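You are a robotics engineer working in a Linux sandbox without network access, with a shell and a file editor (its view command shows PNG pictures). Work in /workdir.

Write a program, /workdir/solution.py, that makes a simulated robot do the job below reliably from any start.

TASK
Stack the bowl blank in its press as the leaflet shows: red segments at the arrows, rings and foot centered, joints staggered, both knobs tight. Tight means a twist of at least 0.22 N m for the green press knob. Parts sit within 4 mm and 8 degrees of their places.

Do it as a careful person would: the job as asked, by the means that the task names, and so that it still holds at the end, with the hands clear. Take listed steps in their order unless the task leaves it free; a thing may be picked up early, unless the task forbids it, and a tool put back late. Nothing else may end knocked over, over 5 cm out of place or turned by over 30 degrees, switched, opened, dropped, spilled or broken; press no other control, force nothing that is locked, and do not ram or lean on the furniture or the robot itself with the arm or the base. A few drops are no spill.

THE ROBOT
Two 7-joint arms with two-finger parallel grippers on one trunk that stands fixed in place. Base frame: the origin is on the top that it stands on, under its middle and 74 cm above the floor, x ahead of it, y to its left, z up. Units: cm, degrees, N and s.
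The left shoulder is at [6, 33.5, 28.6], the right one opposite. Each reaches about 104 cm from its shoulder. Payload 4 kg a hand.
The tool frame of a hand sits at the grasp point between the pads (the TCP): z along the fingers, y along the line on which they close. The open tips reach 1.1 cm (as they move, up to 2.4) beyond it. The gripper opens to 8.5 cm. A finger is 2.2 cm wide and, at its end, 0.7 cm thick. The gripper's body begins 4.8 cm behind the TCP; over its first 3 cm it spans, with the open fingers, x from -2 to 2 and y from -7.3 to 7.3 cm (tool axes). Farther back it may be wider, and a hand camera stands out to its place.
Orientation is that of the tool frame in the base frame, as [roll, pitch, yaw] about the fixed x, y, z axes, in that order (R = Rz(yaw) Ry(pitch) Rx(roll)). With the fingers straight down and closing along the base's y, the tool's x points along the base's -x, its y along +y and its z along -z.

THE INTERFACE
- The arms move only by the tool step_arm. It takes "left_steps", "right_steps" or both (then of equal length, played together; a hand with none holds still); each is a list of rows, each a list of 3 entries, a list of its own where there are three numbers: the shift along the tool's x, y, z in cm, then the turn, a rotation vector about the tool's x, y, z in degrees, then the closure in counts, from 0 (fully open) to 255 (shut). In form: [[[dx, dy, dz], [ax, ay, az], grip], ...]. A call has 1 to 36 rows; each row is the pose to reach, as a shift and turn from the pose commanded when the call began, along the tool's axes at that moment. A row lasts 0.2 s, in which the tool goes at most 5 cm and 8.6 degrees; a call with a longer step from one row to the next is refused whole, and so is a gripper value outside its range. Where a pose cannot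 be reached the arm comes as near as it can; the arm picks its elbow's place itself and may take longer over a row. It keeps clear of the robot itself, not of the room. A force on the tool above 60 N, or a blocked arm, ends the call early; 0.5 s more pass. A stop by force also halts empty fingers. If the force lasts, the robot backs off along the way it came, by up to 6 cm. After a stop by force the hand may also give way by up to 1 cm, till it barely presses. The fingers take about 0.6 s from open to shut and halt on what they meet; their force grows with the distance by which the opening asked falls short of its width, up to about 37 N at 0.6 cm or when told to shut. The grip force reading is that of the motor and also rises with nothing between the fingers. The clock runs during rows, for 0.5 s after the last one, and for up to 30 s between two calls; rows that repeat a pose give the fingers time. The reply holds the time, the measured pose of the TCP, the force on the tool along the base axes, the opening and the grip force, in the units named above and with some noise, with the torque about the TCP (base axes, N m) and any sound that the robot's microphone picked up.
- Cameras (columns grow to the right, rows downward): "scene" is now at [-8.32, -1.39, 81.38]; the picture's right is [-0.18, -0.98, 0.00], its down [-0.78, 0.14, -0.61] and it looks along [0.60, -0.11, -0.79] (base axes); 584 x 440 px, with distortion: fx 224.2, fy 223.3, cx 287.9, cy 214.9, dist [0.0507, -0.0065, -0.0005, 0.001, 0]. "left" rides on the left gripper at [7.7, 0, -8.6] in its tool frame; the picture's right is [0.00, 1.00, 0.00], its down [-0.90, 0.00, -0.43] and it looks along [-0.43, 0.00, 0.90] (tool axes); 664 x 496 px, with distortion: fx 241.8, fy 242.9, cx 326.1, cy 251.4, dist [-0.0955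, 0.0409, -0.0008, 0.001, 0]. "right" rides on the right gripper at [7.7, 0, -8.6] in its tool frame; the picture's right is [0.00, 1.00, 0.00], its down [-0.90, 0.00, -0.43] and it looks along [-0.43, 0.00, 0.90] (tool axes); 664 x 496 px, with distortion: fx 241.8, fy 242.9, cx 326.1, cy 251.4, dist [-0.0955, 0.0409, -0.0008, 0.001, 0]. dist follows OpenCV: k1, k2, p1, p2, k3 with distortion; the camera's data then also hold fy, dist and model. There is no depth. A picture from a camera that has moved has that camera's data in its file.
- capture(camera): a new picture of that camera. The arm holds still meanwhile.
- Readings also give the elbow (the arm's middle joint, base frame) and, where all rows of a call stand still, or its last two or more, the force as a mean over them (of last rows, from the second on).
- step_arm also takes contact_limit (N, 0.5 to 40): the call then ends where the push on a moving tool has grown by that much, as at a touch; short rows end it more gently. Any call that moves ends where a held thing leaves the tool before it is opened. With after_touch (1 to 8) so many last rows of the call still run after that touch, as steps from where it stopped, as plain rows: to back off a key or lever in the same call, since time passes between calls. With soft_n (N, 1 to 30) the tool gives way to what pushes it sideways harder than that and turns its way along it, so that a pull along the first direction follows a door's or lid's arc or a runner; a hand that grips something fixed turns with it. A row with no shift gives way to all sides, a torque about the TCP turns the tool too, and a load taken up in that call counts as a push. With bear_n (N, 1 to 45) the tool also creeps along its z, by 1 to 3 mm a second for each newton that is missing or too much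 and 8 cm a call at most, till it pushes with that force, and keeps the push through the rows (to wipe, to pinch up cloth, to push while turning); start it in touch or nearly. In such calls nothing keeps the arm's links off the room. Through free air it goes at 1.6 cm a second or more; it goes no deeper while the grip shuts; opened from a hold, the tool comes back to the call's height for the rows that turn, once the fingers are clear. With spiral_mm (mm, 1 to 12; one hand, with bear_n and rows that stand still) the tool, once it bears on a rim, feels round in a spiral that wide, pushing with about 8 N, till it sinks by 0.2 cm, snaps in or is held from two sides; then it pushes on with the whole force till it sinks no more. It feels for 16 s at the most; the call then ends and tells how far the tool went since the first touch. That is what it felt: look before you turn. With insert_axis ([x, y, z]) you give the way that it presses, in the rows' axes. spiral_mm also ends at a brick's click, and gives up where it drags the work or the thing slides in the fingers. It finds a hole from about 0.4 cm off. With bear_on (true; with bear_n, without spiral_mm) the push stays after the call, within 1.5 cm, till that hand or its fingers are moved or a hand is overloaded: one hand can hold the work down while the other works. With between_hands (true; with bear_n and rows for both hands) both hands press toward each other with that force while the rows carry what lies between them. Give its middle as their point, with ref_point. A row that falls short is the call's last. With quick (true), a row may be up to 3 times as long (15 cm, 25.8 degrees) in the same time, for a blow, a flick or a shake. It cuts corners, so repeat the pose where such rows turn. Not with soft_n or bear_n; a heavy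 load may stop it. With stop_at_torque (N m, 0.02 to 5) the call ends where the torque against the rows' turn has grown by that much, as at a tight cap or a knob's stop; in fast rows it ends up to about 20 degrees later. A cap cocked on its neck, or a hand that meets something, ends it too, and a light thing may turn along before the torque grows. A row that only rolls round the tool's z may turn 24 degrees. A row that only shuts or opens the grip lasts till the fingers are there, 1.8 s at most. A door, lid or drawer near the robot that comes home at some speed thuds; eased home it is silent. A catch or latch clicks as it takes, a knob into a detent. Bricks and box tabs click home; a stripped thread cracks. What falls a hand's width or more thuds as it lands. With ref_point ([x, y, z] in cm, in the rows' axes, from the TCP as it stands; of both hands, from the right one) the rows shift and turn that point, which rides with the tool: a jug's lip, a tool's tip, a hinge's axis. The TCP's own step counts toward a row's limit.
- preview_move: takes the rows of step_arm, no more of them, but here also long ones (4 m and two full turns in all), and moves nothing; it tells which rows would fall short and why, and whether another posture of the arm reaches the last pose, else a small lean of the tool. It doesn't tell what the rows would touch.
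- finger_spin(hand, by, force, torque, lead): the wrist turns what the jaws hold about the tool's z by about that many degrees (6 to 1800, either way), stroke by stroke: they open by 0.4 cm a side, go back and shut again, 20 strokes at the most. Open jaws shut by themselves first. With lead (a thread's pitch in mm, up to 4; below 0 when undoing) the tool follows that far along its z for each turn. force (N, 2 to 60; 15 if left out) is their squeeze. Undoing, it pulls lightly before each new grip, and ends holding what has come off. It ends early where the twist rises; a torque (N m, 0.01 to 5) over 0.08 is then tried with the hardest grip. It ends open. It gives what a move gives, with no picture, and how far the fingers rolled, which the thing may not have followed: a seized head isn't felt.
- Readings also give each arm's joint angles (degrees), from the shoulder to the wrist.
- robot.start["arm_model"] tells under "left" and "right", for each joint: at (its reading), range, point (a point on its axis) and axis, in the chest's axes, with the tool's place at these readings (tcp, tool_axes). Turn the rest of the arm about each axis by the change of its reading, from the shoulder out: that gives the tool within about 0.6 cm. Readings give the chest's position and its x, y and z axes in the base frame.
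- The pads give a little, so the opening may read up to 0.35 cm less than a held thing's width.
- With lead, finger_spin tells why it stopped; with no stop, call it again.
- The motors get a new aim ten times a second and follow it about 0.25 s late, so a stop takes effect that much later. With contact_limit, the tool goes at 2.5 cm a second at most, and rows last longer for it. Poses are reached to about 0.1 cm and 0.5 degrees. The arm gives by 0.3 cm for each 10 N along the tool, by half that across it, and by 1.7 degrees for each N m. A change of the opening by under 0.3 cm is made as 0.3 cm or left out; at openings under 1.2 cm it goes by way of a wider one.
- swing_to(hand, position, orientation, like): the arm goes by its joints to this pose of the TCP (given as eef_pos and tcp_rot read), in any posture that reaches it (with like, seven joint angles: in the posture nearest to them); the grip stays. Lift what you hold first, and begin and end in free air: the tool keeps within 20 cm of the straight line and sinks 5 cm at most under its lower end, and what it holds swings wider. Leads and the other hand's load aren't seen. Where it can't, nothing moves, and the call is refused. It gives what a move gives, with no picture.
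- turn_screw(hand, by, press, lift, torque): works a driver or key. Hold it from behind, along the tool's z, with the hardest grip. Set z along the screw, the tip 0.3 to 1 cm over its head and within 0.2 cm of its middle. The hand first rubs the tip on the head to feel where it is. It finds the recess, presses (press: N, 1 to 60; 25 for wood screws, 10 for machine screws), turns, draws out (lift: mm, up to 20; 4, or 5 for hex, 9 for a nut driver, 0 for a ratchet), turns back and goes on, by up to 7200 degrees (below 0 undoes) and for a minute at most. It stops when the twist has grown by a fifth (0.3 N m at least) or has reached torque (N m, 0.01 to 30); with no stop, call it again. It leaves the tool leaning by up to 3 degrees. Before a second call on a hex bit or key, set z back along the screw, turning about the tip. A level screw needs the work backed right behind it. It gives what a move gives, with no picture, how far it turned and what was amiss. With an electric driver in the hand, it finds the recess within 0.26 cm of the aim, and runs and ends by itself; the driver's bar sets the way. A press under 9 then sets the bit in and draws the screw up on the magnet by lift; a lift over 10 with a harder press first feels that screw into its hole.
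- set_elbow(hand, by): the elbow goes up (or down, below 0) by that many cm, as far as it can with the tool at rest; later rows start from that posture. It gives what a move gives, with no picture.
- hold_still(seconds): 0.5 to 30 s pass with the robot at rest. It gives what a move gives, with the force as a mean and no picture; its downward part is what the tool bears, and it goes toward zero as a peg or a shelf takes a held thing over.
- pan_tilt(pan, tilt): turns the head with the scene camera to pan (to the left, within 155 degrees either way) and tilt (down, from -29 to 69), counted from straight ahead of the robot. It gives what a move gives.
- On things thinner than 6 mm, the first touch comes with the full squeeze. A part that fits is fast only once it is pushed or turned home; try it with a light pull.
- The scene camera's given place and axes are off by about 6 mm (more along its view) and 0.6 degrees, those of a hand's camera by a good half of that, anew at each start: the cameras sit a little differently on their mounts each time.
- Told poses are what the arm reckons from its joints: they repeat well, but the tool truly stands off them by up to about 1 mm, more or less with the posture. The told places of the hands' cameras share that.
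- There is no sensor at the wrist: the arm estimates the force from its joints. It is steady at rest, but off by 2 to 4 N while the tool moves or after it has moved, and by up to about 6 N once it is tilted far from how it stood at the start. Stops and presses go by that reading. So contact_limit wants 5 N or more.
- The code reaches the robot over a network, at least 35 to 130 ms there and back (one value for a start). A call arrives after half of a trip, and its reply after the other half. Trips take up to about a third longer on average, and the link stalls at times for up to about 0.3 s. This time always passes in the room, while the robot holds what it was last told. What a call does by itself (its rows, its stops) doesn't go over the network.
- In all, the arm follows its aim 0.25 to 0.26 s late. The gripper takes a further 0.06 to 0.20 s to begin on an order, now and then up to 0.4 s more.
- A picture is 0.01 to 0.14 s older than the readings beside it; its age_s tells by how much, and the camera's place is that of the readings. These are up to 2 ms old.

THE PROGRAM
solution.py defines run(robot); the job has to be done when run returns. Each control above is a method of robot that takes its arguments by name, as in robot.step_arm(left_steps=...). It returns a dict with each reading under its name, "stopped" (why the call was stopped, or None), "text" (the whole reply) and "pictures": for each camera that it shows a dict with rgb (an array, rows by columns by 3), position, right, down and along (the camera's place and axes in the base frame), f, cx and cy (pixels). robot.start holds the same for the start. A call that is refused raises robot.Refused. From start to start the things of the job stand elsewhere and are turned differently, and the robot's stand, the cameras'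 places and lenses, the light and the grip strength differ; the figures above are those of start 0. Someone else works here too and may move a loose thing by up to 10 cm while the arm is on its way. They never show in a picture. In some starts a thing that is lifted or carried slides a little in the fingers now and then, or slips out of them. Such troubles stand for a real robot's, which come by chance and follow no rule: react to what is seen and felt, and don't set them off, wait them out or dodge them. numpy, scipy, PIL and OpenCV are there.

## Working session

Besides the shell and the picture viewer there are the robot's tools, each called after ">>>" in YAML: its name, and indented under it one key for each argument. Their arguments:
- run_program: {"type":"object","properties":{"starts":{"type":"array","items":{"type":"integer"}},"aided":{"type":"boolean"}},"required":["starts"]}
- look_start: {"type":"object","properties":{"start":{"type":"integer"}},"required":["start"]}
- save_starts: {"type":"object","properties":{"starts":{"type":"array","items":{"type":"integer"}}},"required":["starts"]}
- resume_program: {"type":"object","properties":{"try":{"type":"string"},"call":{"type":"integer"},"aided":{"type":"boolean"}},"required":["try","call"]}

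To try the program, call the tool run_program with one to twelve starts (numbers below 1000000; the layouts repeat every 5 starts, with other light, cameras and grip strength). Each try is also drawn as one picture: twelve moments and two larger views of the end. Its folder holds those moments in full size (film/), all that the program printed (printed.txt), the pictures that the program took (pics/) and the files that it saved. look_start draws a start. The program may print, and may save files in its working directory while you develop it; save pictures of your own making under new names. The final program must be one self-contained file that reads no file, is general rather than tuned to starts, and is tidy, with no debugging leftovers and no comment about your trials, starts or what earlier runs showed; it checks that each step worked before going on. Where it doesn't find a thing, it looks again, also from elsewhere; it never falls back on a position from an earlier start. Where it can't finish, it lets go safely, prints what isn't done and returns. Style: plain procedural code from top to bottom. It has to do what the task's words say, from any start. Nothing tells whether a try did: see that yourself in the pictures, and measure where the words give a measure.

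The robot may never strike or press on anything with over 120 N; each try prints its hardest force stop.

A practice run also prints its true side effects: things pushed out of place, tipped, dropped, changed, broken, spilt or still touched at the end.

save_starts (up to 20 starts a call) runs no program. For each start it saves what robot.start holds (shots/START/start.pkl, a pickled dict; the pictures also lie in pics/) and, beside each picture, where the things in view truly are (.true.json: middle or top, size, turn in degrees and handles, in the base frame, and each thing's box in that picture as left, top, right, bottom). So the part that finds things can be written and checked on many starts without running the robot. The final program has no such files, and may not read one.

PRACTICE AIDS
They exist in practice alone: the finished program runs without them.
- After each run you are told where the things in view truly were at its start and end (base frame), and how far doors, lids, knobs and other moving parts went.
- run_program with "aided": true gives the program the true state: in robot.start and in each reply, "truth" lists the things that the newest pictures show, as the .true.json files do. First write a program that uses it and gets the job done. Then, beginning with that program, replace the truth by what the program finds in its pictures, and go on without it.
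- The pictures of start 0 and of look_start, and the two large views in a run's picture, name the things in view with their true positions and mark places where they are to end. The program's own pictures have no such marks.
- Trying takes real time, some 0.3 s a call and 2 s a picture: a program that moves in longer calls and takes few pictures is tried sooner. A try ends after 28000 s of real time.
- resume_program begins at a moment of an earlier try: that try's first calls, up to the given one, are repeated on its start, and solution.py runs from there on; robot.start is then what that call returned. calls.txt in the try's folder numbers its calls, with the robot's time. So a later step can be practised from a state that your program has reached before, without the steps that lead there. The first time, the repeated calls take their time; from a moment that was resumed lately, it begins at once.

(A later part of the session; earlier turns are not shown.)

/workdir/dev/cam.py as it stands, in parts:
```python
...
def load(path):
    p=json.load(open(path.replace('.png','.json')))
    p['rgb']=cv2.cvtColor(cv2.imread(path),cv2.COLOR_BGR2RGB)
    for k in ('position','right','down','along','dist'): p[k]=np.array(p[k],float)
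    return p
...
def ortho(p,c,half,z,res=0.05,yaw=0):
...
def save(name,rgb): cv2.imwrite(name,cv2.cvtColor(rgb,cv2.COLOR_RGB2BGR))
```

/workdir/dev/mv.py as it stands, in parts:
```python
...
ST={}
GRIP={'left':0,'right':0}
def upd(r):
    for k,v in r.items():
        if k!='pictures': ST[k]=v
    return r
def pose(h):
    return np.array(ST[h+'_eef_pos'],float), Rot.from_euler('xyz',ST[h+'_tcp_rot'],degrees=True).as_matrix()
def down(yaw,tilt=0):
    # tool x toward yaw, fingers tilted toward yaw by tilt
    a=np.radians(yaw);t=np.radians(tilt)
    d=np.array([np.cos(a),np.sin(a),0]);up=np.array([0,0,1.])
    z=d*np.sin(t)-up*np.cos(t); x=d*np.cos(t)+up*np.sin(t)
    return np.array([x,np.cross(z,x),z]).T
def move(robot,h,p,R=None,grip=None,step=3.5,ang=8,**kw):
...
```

>>> run_program:
  starts: [0]

```text
start 0: the program ran to its end; ended at 44 s after 41 calls; force stops 0; side effects: none; picture: runs/004_start0/film.png
truly, at the start (base frame, cm): bowl press middle [41.1, 3.7, 7.1], turned 48.0 degrees; red segment middle [23.1, -25.6, 2.0], turned 135.0 degrees; pale segment middle [23.0, -35.0, 2.0], turned -42.0 degrees; dark segment middle [18.4, -20.9, 2.0], turned 139.0 degrees; pale segment middle [37.2, -20.8, 2.0], turned 138.0 degrees; red segment middle [27.9, -11.5, 2.0], turned 136.0 degrees; pale segment middle [27.8, -20.9, 2.0], turned -47.0 degrees; dark segment middle [27.7, -30.3, 2.0], turned 131.0 degrees; pale segment middle [13.6, -25.7, 2.0], turned -49.0 degrees; red segment middle [32.5, -25.5, 2.0], turned -47.0 degrees; pale segment middle [23.1, -16.2, 2.0], turned -44.0 degrees; dark segment middle [32.5, -16.1, 2.0], turned 138.0 degrees; pale segment middle [18.3, -30.3, 2.0], turned -41.0 degrees; large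 glued ring middle [67.0, 13.2, 1.8], turned 42.0 degrees; small glued ring middle [56.3, 25.3, 1.8], turned 52.0 degrees; bowl foot middle [20.2, -6.7, 2.3], turned 45.0 degrees
truly, at the end (base frame, cm): bowl press middle [41.1, 3.7, 7.1], turned 48.0 degrees; red segment middle [23.1, -25.6, 2.0], turned 135.0 degrees; pale segment middle [23.0, -35.0, 2.0], turned -42.0 degrees; dark segment middle [18.4, -20.9, 2.0], turned 139.0 degrees; pale segment middle [37.2, -20.8, 2.0], turned 138.0 degrees; red segment middle [27.9, -11.5, 2.0], turned 136.0 degrees; pale segment middle [27.8, -20.9, 2.0], turned -47.0 degrees; dark segment middle [27.7, -30.3, 2.0], turned 131.0 degrees; pale segment middle [13.6, -25.7, 2.0], turned -49.0 degrees; red segment middle [32.5, -25.5, 2.0], turned -47.0 degrees; pale segment middle [23.1, -16.2, 2.0], turned -44.0 degrees; dark segment middle [32.5, -16.1, 2.0], turned 138.0 degrees; pale segment middle [18.3, -30.3, 2.0], turned -41.0 degrees; large glued ring middle [67.0, 13.2, 1.8], turned 42.0 degrees; small glued ring middle [56.3, 25.3, 1.8], turned 52.0 degrees; bowl foot middle [20.2, -6.7, 2.3], turned 45.0 degrees
] w 8.53 []
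move right [31.3  17.78  4.01] err [0.01 0.04 0.02] [-0.2 -0.2  0. ] None t 21.8 j [41.1, 52.5, -16.0, 85.3, -17.9, 42.4, 98.2] el [31.41, -11.5, 54.32] F [0.4, -0.5, 0.9] w 8.53 []
move right [40.38 27.09  4.01] err [-0.05 -0.15 -0.09] [0.1 0.3 0.1] None t 23.2 j [44.6, 67.5, -13.0, 48.1, -14.8, 64.1, 92.7] el [34.11, -6.09, 44.8] F [-0.5, -0.1, 0.6] w 8.53 []
move right [38 20 25] err [-0.14 -0.06  0.12] [ 0.3 -0.3 -0.4] None t 25.2 j [40.7, 44.5, -13.5, 56.9, -15.9, 77.4, 88.4] el [28.61, -14.3, 58.7] F [0.2, -0.5, 1.2] w 8.53 []
move right [ 38 -10  25] err [0.11 0.02 0.03] [ 0.3 -0.3  0.1] None t 27.6 j [8.4, 22.8, -13.9, 95.2, -18.2, 73.7, 121.1] el [22.08, -31.19, 67.41] F [0.8, -0.8, 0.0] w 8.53 []
move right [ 22 -20  16] err [-0.02 -0.03  0.06] [-0.2  0.2 -0.1] None t 29.6 j [-13.4, 26.8, -11.9, 128.6, -26.6, 63.2, 157.0] el [24.19, -37.9, 66.2] F [1.2, -0.8, 0.8] w 8.53 []
move right [ 17 -17   7] err [ 0.05 -0.04  0.  ] [0.1 0.4 0.3] None t 30.9 j [-27.2, 66.6, -25.4, 126.3, -20.0, 51.2, 160.5] el [39.99, -51.1, 45.61] F [-0.2, -1.0, 1.2] w 8.53 []
move right [ 22 -20  16] err [-0.08  0.01  0.05] [-0.4 -0.6 -0.1] None t 32.5 j [-29.5, 30.0, -33.7, 128.6, -19.0, 58.1, 145.3] el [23.7, -43.81, 65.19] F [-0.9, 0.0, 1.1] w 8.53 []
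move right [ 38 -10  17] err [ 0.02  0.05 -0.03] [0.3 0.2 0.1] None t 34.5 j [-10.8, 43.8, -32.0, 96.0, -18.8, 69.4, 128.3] el [34.2, -38.99, 59.2] F [0.4, 0.0, 1.0] w 8.53 []
move right [37 -9  9] err [ 0.04 -0.02  0.  ] [ 0.1  0.  -0.3] None t 35.8 j [-16.2, 73.4, -34.0, 86.4, -22.8, 78.3, 139.8] el [44.49, -44.79, 40.89] F [1.1, -0.6, 1.6] w 8.53 []
move right [46 -1  6] err [-0.15  0.07 -0.01] [-0.1  0.1  0.4] None t 37.3 j [-3.3, 83.3, -33.7, 58.4, -25.4, 88.7, 131.1] el [47.6, -36.01, 33.8] F [-0.2, -1.4, 0.8] w 8.53 []
move right [46 -1 25] err [ 0.01 -0.09  0.09] [-0.1 -0.5 -0.2] None t 39.1 j [1.2, 47.4, -32.0, 68.4, -19.0, 84.7, 112.7] el [36.8, -33.01, 57.3] F [-0.2, -0.7, 1.3] w 8.53 []
move right [46 -1 25] err [ 0.    0.08 -0.08] [ 0.4  0.1 -0.1] None t 40.9 j [27.2, 31.7, -19.2, 76.2, 10.1, 73.7, 89.1] el [25.71, -23.5, 64.51] F [-0.2, 0.3, 0.1] w 8.53 []
move right [46 -1  8] err [-0.11 -0.16  0.01] [-0.4  0.3  0. ] None t 42.4 j [29.2, 43.0, -15.3, 90.0, 13.7, 49.4, 86.1] el [31.18, -19.6, 59.5] F [0.6, -0.1, 0.8] w 8.53 []
move right [46 -1 25] err [0.02 0.02 0.08] [ 0.2 -0.2  0.1] None t 44.2 j [27.3, 31.5, -19.2, 76.2, 10.3, 73.7, 89.2] el [25.61, -23.51, 64.6] F [0.2, -0.6, 0.0] w 8.53 []
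```

```bash
cd /workdir; python3 -c "
import cv2,numpy as np,glob
fs=sorted(glob.glob('runs/004_start0/pics/*_right.png'))[1:]
print(fs)
ims=[cv2.resize(cv2.imread(f)[20:290,170:490],None,fx=2,fy=2,interpolation=cv2.INTER_CUBIC) for f in fs[:12]]
cv2.imwrite('v/a.png',np.vstack([np.hstack(ims[1:4]),np.hstack(ims[7:4:-1]),np.hstack([ims[4],ims[9],ims[10]])]))
ims=[cv2.imread(f) for f in fs[11:15]]
cv2.imwrite('v/b.png',np.vstack([np.hstack(ims[:2]),np.hstack(ims[2:])]))
"
```

```text
['runs/004_start0/pics/006_right.png', 'runs/004_start0/pics/009_right.png', 'runs/004_start0/pics/011_right.png', 'runs/004_start0/pics/013_right.png', 'runs/004_start0/pics/015_right.png', 'runs/004_start0/pics/018_right.png', 'runs/004_start0/pics/020_right.png', 'runs/004_start0/pics/022_right.png', 'runs/004_start0/pics/024_right.png', 'runs/004_start0/pics/027_right.png', 'runs/004_start0/pics/029_right.png', 'runs/004_start0/pics/035_right.png', 'runs/004_start0/pics/040_right.png', 'runs/004_start0/pics/042_right.png', 'runs/004_start0/pics/047_right.png']
```

View /workdir/v/a.png

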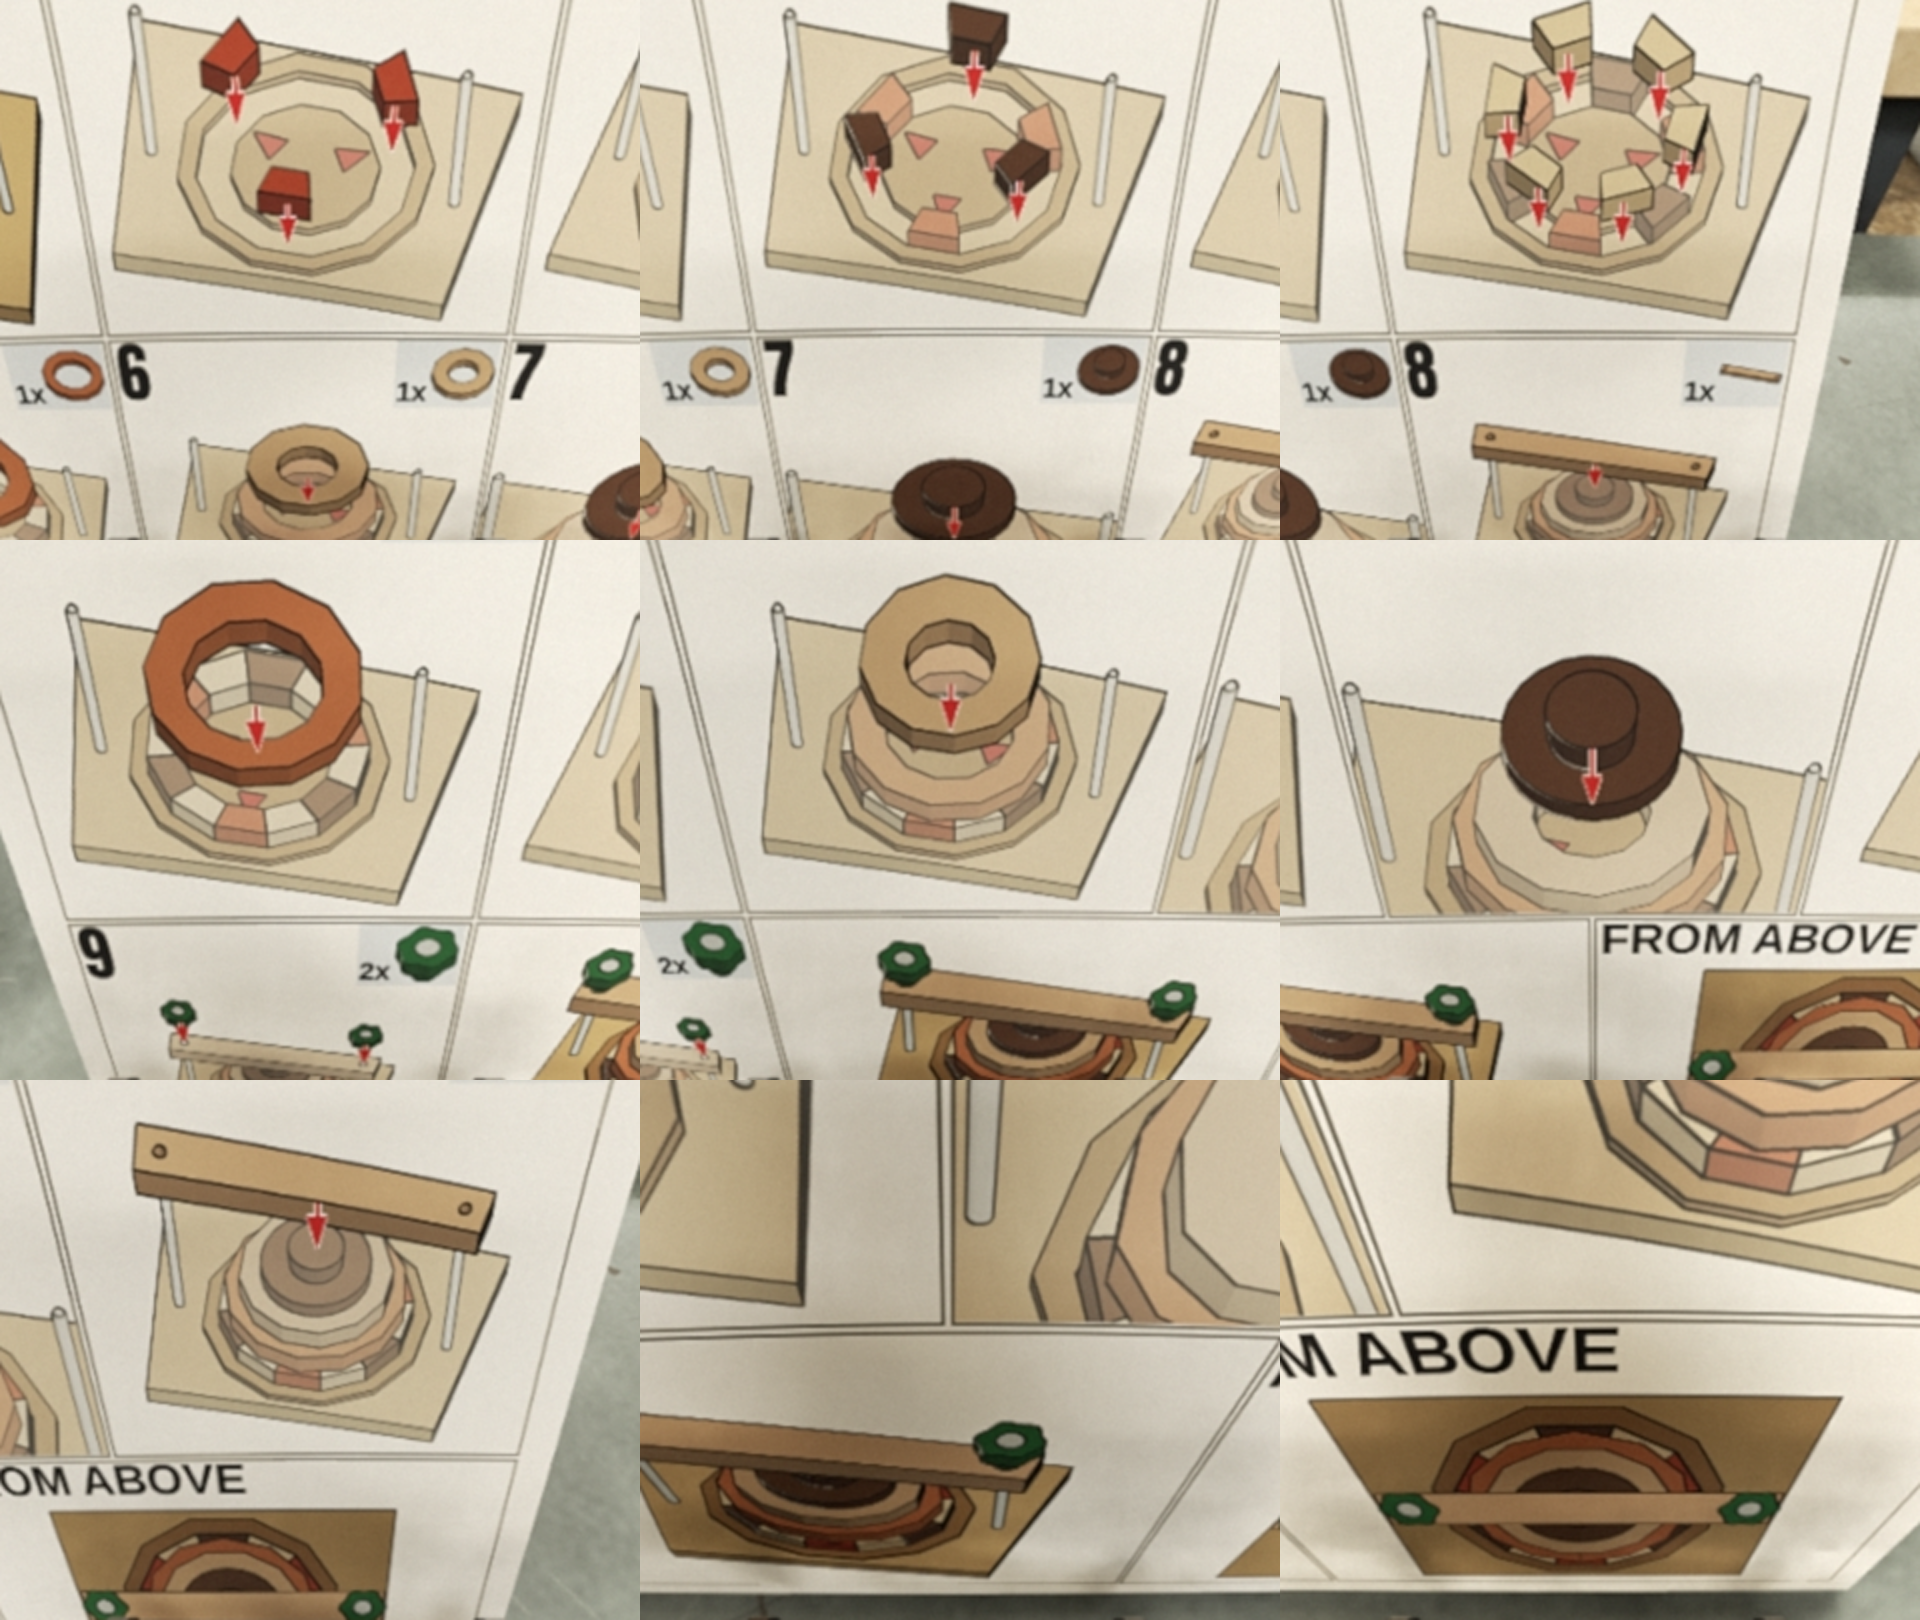

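View /workdir/v/b.png

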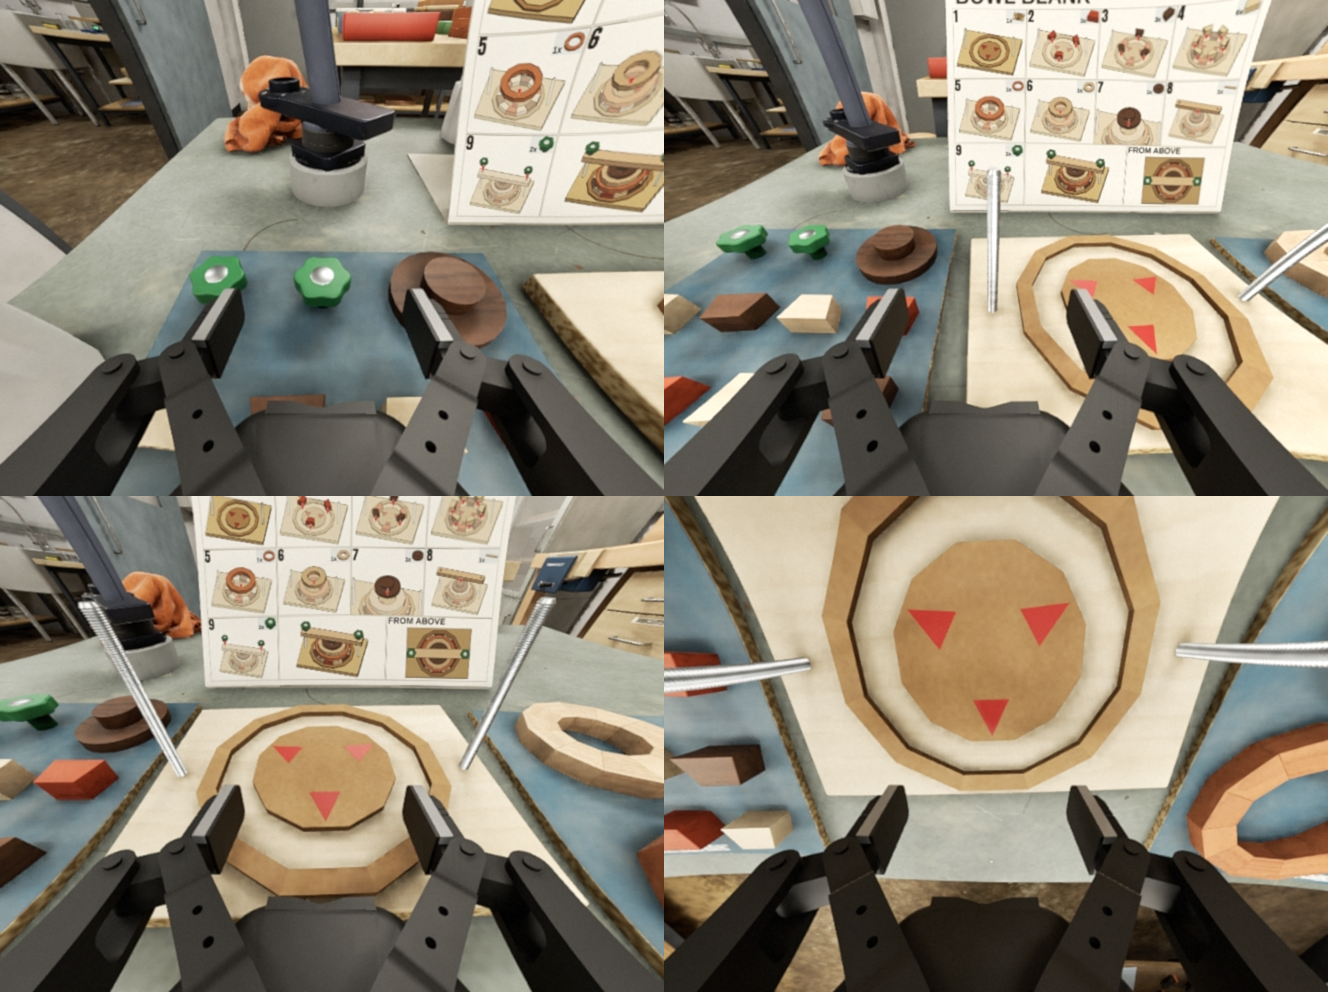

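```bash
cd /workdir; python3 -c "
import sys; sys.path.insert(0,'dev')
from cam import *
a=load('runs/004_start0/pics/047_right.png'); b=load('runs/004_start0/pics/042_right.png'); c=load('runs/003_start0/pics/026_right.png')
o1=ortho(a,[41.1,3.7],(14,11),2.0,0.03,48); o2=ortho(c,[41.1,3.7],(14,11),2.0,0.03,48)
z=cv2.resize(b['rgb'][190:420,170:480],None,fx=3,fy=3,interpolation=cv2.INTER_CUBIC)
k=load('runs/004_start0/pics/040_right.png')
z2=cv2.resize(k['rgb'][150:380,20:330],None,fx=3,fy=3,interpolation=cv2.INTER_CUBIC)
top=np.hstack([o1,o2]); bot=np.hstack([z,z2]); w=min(top.shape[1],bot.shape[1])
save('v/a.png',np.vstack([top[:,:w],bot[:,:w]]))
"
```

```text
(no output)
```

View /workdir/v/a.png

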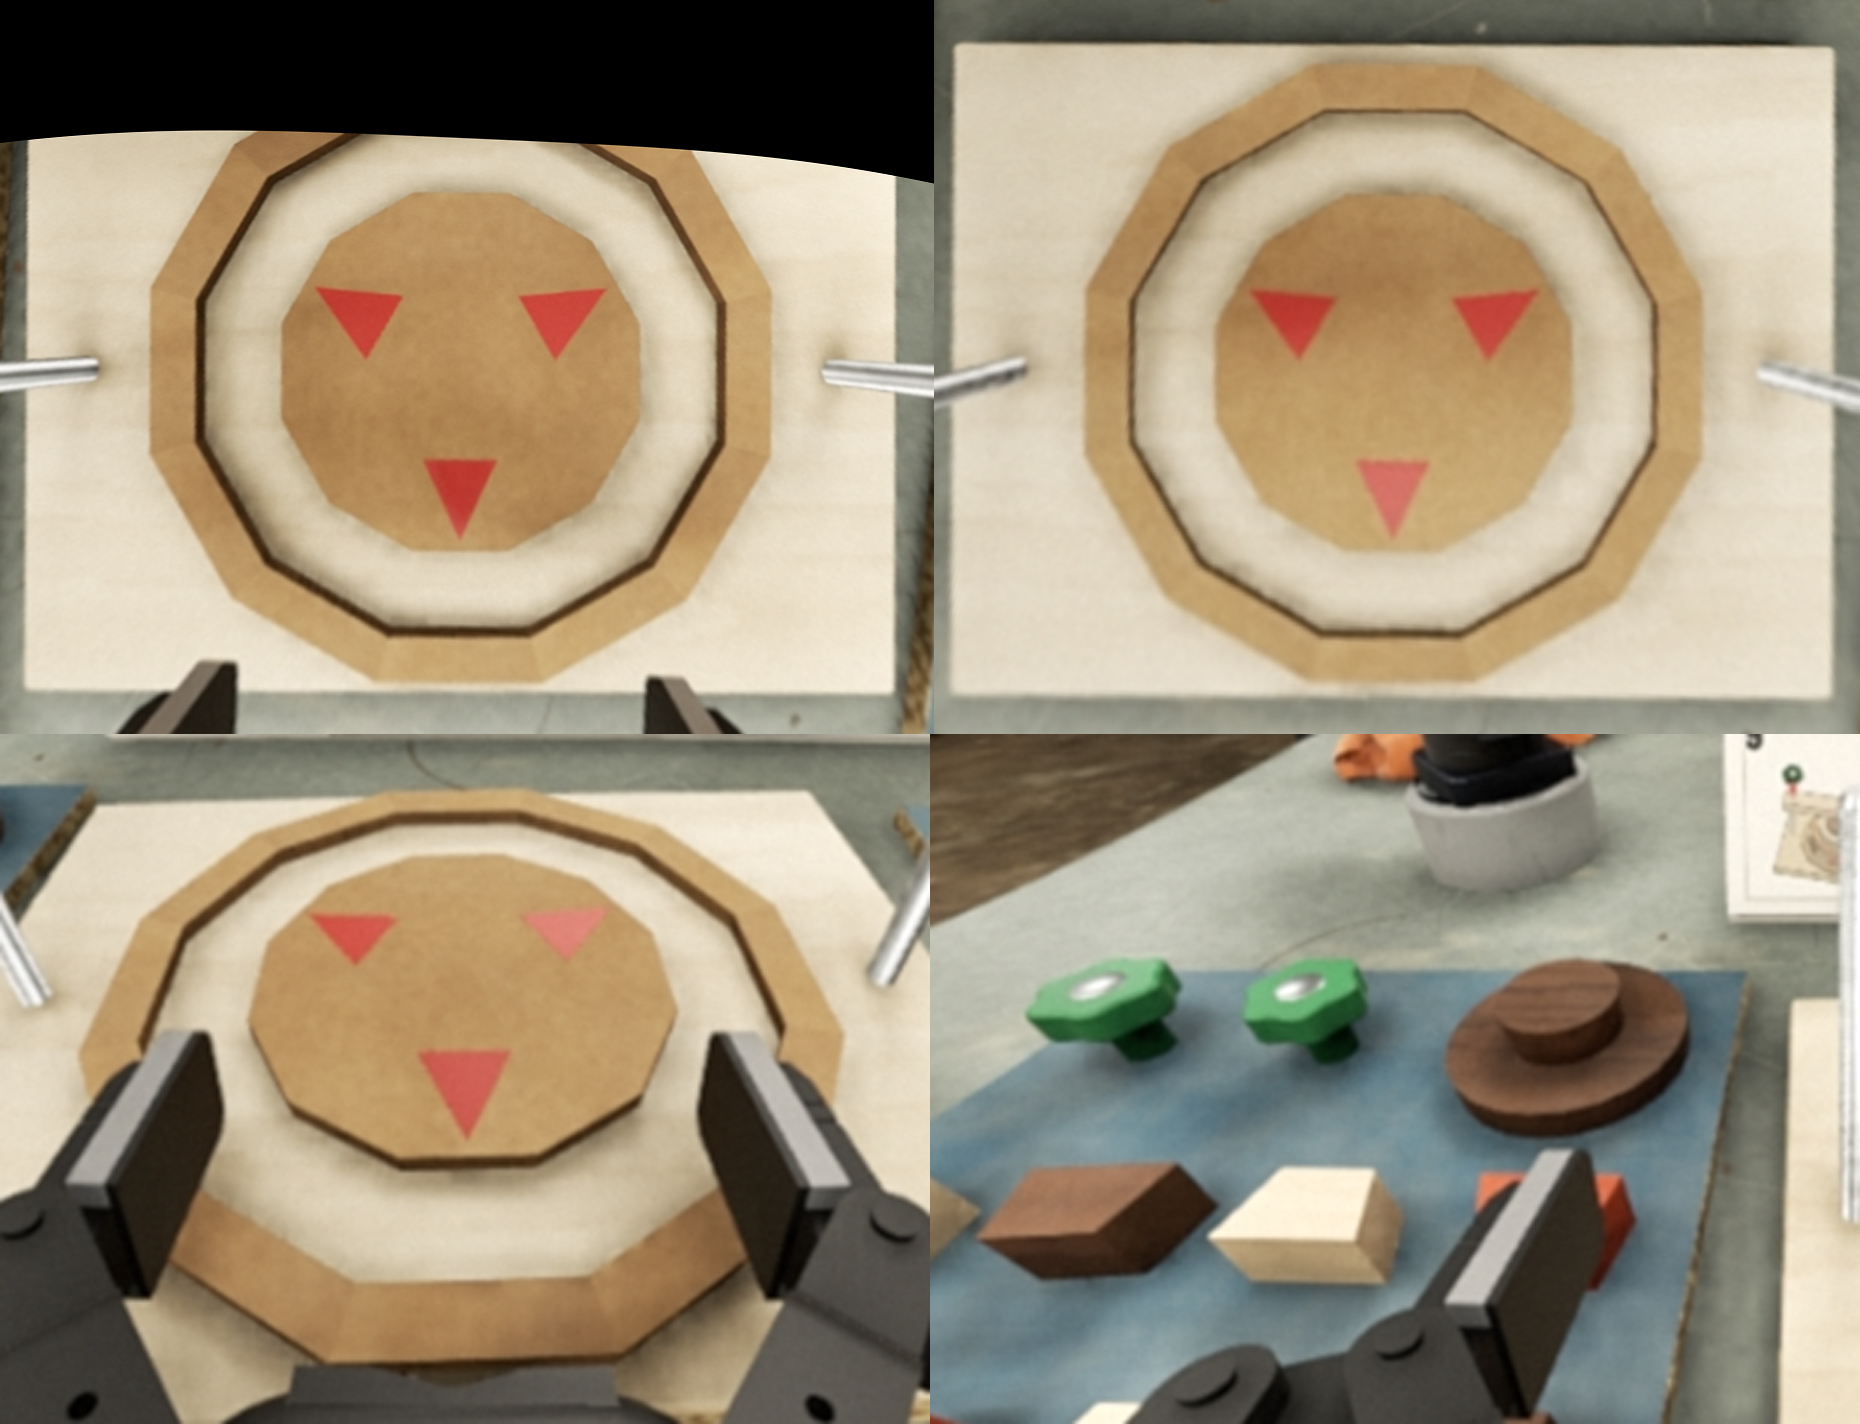

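```bash
cd /workdir; cat dev/mv.py > solution.py; cat >> solution.py <<'EOF'
def prev(robot,h,goals):
    p0,R0=pose(h); rows=[]
    for p,R in goals:
        rows.append([list(R0.T@(np.array(p,float)-p0)),list(Rot.from_matrix(R0.T@R).as_rotvec(degrees=True)),GRIP[h]])
    try:
        r=robot.preview_move(**{h+'_steps':rows})
        print('PREVIEW',h,goals[-1][0],{k:v for k,v in r.items() if k not in('pictures','truth')})
    except robot.Refused as e: print('refused',e)
def cap(robot,c):
    robot.capture(camera=c)
    print('CAP',c,ST[c+'_eef_pos'],ST[c+'_tcp_rot'],ST[c+'_width'])
def run(robot):
    upd(robot.start)
    move(robot,'left',[60,30,30],down(135))
    C=np.array([41.1,3.7,0])
    for yaw,z in ((135,20),(45,20),(-45,20),(-100,20)):
        d=np.array([np.cos(np.radians(yaw)),np.sin(np.radians(yaw)),0])
        if yaw==135: move(robot,'right',[50,-10,26],down(135))
        move(robot,'right',C-0*d+[0,0,z],down(yaw)); cap(robot,'right')
    move(robot,'right',C+[0,0,20],down(-45))
    move(robot,'right',C+[0,0,9],down(-45)); cap(robot,'right')
    move(robot,'right',C+[0,0,20],down(-45))
    move(robot,'right',[45,-15,22],down(45))
    move(robot,'right',[35,-25,15],down(135))
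    move(robot,'right',[25,-22,12],down(190,-25)); cap(robot,'right')
    for p in ([13.6,-25.7],[18.3,-30.3],[23,-35],[18.4,-20.9],[27.7,-30.3],[37.2,-20.8]):
        for t in (-20,-35):
            prev(robot,'right',[(p+[12],down(225,t)),(p+[4],down(225,t))])
    move(robot,'right',[12,-16,9],down(200,-25)); cap(robot,'right')
    move(robot,'right',[18,-10,9],down(200,-25)); cap(robot,'right')
    move(robot,'right',[18,-10,11],down(160,-10)); cap(robot,'right')
    move(robot,'right',[30,-25,15],down(160,-10))
    move(robot,'right',[50,-40,25],down(90,0))
    # left hand
    for yaw in (135,45,-45,-135):
        move(robot,'left',[63,21,17],down(yaw)); cap(robot,'left')
    move(robot,'left',[68,26,8],down(-45)); cap(robot,'left')
    move(robot,'left',[66,24,10],down(45)); cap(robot,'left')
    move(robot,'left',[69,27,12],down(45,40)); cap(robot,'left')
    move(robot,'left',[60,18,22],down(45,0))
    for yaw in (45,-45,-135):
        move(robot,'left',C+[0,0,20],down(yaw)); cap(robot,'left')
    move(robot,'left',[25,-12,20],down(-45)); cap(robot,'left')
    for p in ([7.6,-19.5],[13.3,-13.7],[13.6,-25.7],[23,-35]):
        for yaw in (0,-45,-90,45):
            prev(robot,'left',[(p+[15],down(yaw)),(p+[4],down(yaw))])
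    move(robot,'left',[40,-5,25],down(-90))
    move(robot,'left',[50,0,25],down(-90,70))
    move(robot,'right',[50,-22,22],down(90,0)); cap(robot,'left')
    move(robot,'right',[50,-22,22],down(90,0),grip=170); upd(robot.hold_still(seconds=0.6)); print(ST['right_width']); cap(robot,'left')
    move(robot,'right',[50,-22,22],down(0,0)); cap(robot,'left')
    move(robot,'right',[50,-22,22],down(-90,0)); cap(robot,'left'); cap(robot,'right')
    for g in (255,220,200,180,150,120,90,60,30,0):
        move(robot,'right',[50,-22,22],down(-90,0),grip=g); print(g,ST['right_width'],ST['right_gripper_force'],ST['time'])
EOF
```

```text
(no output)
```

>>> run_program:
  starts: [0]

```text
start 0: the program ran to its end; ended at 93 s after 99 calls; force stops 0; side effects: none; picture: runs/005_start0/film.png
truly, at the start (base frame, cm): bowl press middle [41.1, 3.7, 7.1], turned 48.0 degrees; red segment middle [23.1, -25.6, 2.0], turned 135.0 degrees; pale segment middle [23.0, -35.0, 2.0], turned -42.0 degrees; dark segment middle [18.4, -20.9, 2.0], turned 139.0 degrees; pale segment middle [37.2, -20.8, 2.0], turned 138.0 degrees; red segment middle [27.9, -11.5, 2.0], turned 136.0 degrees; pale segment middle [27.8, -20.9, 2.0], turned -47.0 degrees; dark segment middle [27.7, -30.3, 2.0], turned 131.0 degrees; pale segment middle [13.6, -25.7, 2.0], turned -49.0 degrees; red segment middle [32.5, -25.5, 2.0], turned -47.0 degrees; pale segment middle [23.1, -16.2, 2.0], turned -44.0 degrees; dark segment middle [32.5, -16.1, 2.0], turned 138.0 degrees; pale segment middle [18.3, -30.3, 2.0], turned -41.0 degrees; large glued ring middle [67.0, 13.2, 1.8], turned 42.0 degrees; small glued ring middle [56.3, 25.3, 1.8], turned 52.0 degrees; bowl foot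 middle [20.2, -6.7, 2.3], turned 45.0 degrees
truly, at the end (base frame, cm): bowl press middle [41.1, 3.7, 7.1], turned 48.0 degrees; red segment middle [23.1, -25.6, 2.0], turned 135.0 degrees; pale segment middle [23.0, -35.0, 2.0], turned -42.0 degrees; dark segment middle [18.4, -20.9, 2.0], turned 139.0 degrees; pale segment middle [37.2, -20.8, 2.0], turned 138.0 degrees; red segment middle [27.9, -11.5, 2.0], turned 136.0 degrees; pale segment middle [27.8, -20.9, 2.0], turned -47.0 degrees; dark segment middle [27.7, -30.3, 2.0], turned 131.0 degrees; pale segment middle [13.6, -25.7, 2.0], turned -49.0 degrees; red segment middle [32.5, -25.5, 2.0], turned -47.0 degrees; pale segment middle [23.1, -16.2, 2.0], turned -44.0 degrees; dark segment middle [32.5, -16.1, 2.0], turned 138.0 degrees; pale segment middle [18.3, -30.3, 2.0], turned -41.0 degrees; large glued ring middle [67.0, 13.2, 1.8], turned 42.0 degrees; small glued ring middle [56.3, 25.3, 1.8], turned 52.0 degrees; bowl foot middle [20.2, -6.7, 2.3], turned 45.0 degrees
 8.53
move right [ 50 -22  22] err [-0.04  0.07 -0.01] [0.2 0.  0.3] None t 77.3 j [-13.9, 30.5, -42.8, 91.4, 21.8, 66.7, -33.4] el [26.19, -38.71, 65.1] F [0.2, -0.7, -0.6] w 2.84 []
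CAP left [46.95, -1.83, 26.08] [-176.9, -48.8, -93.1] 8.53
move right [ 50 -22  22] err [ 0.   -0.04  0.  ] [-0.1 -0.2 -0.3] None t 80.3 j [-0.3, 25.7, -20.8, 91.9, 10.1, 64.0, -113.4] el [24.09, -33.7, 66.6] F [-0.8, 0.5, -0.5] w 2.84 []
CAP left [46.95, -1.83, 26.08] [-176.9, -48.8, -93.1] 8.53
CAP right [50.0, -22.04, 22.0] [-179.8, -0.1, -90.3] 2.84
move right [ 50 -22  22] err [ 0.03 -0.05  0.01] [-0.   0.3  0.3] None t 81.8 j [-0.5, 26.1, -21.0, 91.4, 10.0, 64.6, -112.6] el [24.32, -33.71, 66.52] F [-1.0, 0.0, 0.0] w 0.0 []
255 0.0 26.2 81.8
move right [ 50 -22  22] err [-0.01  0.02  0.01] [-0.1 -0.3 -0.2] None t 83.0 j [-0.1, 25.7, -20.8, 92.0, 10.1, 63.9, -113.4] el [24.1, -33.6, 66.61] F [-0.7, 0.1, 0.2] w 1.2 []
220 1.2 0.3 83.0
move right [ 50 -22  22] err [ 0.    0.02 -0.01] [-0.   0.2  0.3] None t 84.3 j [-0.3, 26.1, -21.0, 91.5, 10.0, 64.5, -112.7] el [24.3, -33.7, 66.5] F [-0.3, 0.1, -0.1] w 1.8 []
200 1.8 0.1 84.3
move right [ 50 -22  22] err [-0.01 -0.02 -0.02] [ 0.   0.2 -0.2] None t 85.6 j [-0.3, 26.0, -20.8, 91.6, 9.9, 64.5, -113.1] el [24.3, -33.7, 66.5] F [-0.5, 0.1, -0.2] w 2.48 []
180 2.48 0.1 85.6
move right [ 50 -22  22] err [-0.02 -0.02 -0.02] [-0.1 -0.3 -0.2] None t 86.9 j [-0.2, 25.7, -20.8, 92.1, 10.1, 63.9, -113.3] el [24.0, -33.6, 66.59] F [-0.4, 0.2, 0.3] w 3.48 []
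150 3.48 0.1 86.9
move right [ 50 -22  22] err [-0.01 -0.01 -0.02] [-0.   0.2  0.2] None t 88.2 j [-0.3, 26.0, -20.9, 91.6, 9.9, 64.5, -112.8] el [24.32, -33.7, 66.49] F [-0.7, -0.1, 0.4] w 4.48 []
120 4.48 0.0 88.2
move right [ 50 -22  22] err [0.   0.   0.07] [-0.   0.2  0.2] None t 89.4 j [-0.3, 26.0, -20.9, 91.5, 9.9, 64.6, -112.8] el [24.19, -33.68, 66.49] F [-0.5, -0.3, 0.6] w 5.48 []
90 5.48 0.0 89.4
move right [ 50 -22  22] err [0.05 0.06 0.  ] [ 0.2 -0.3 -0.1] None t 90.7 j [-0.3, 25.7, -20.8, 92.0, 9.8, 63.8, -113.0] el [24.09, -33.69, 66.59] F [-0.1, -0.4, 0.5] w 6.48 []
60 6.48 0.0 90.7
move right [ 50 -22  22] err [ 0.03 -0.03  0.  ] [ 0.2 -0.3 -0.1] None t 92.0 j [-0.4, 25.7, -20.8, 92.1, 9.8, 63.7, -112.9] el [24.0, -33.7, 66.58] F [0.2, -0.3, 0.0] w 7.48 []
30 7.48 0.1 92.0
move right [ 50 -22  22] err [-0.05 -0.02  0.  ] [-0.2  0.3 -0.1] None t 93.3 j [0.0, 26.0, -20.6, 91.5, 10.0, 64.6, -113.2] el [24.29, -33.59, 66.5] F [-0.1, -0.6, 0.4] w 8.48 []
0 8.48 0.1 93.3
```

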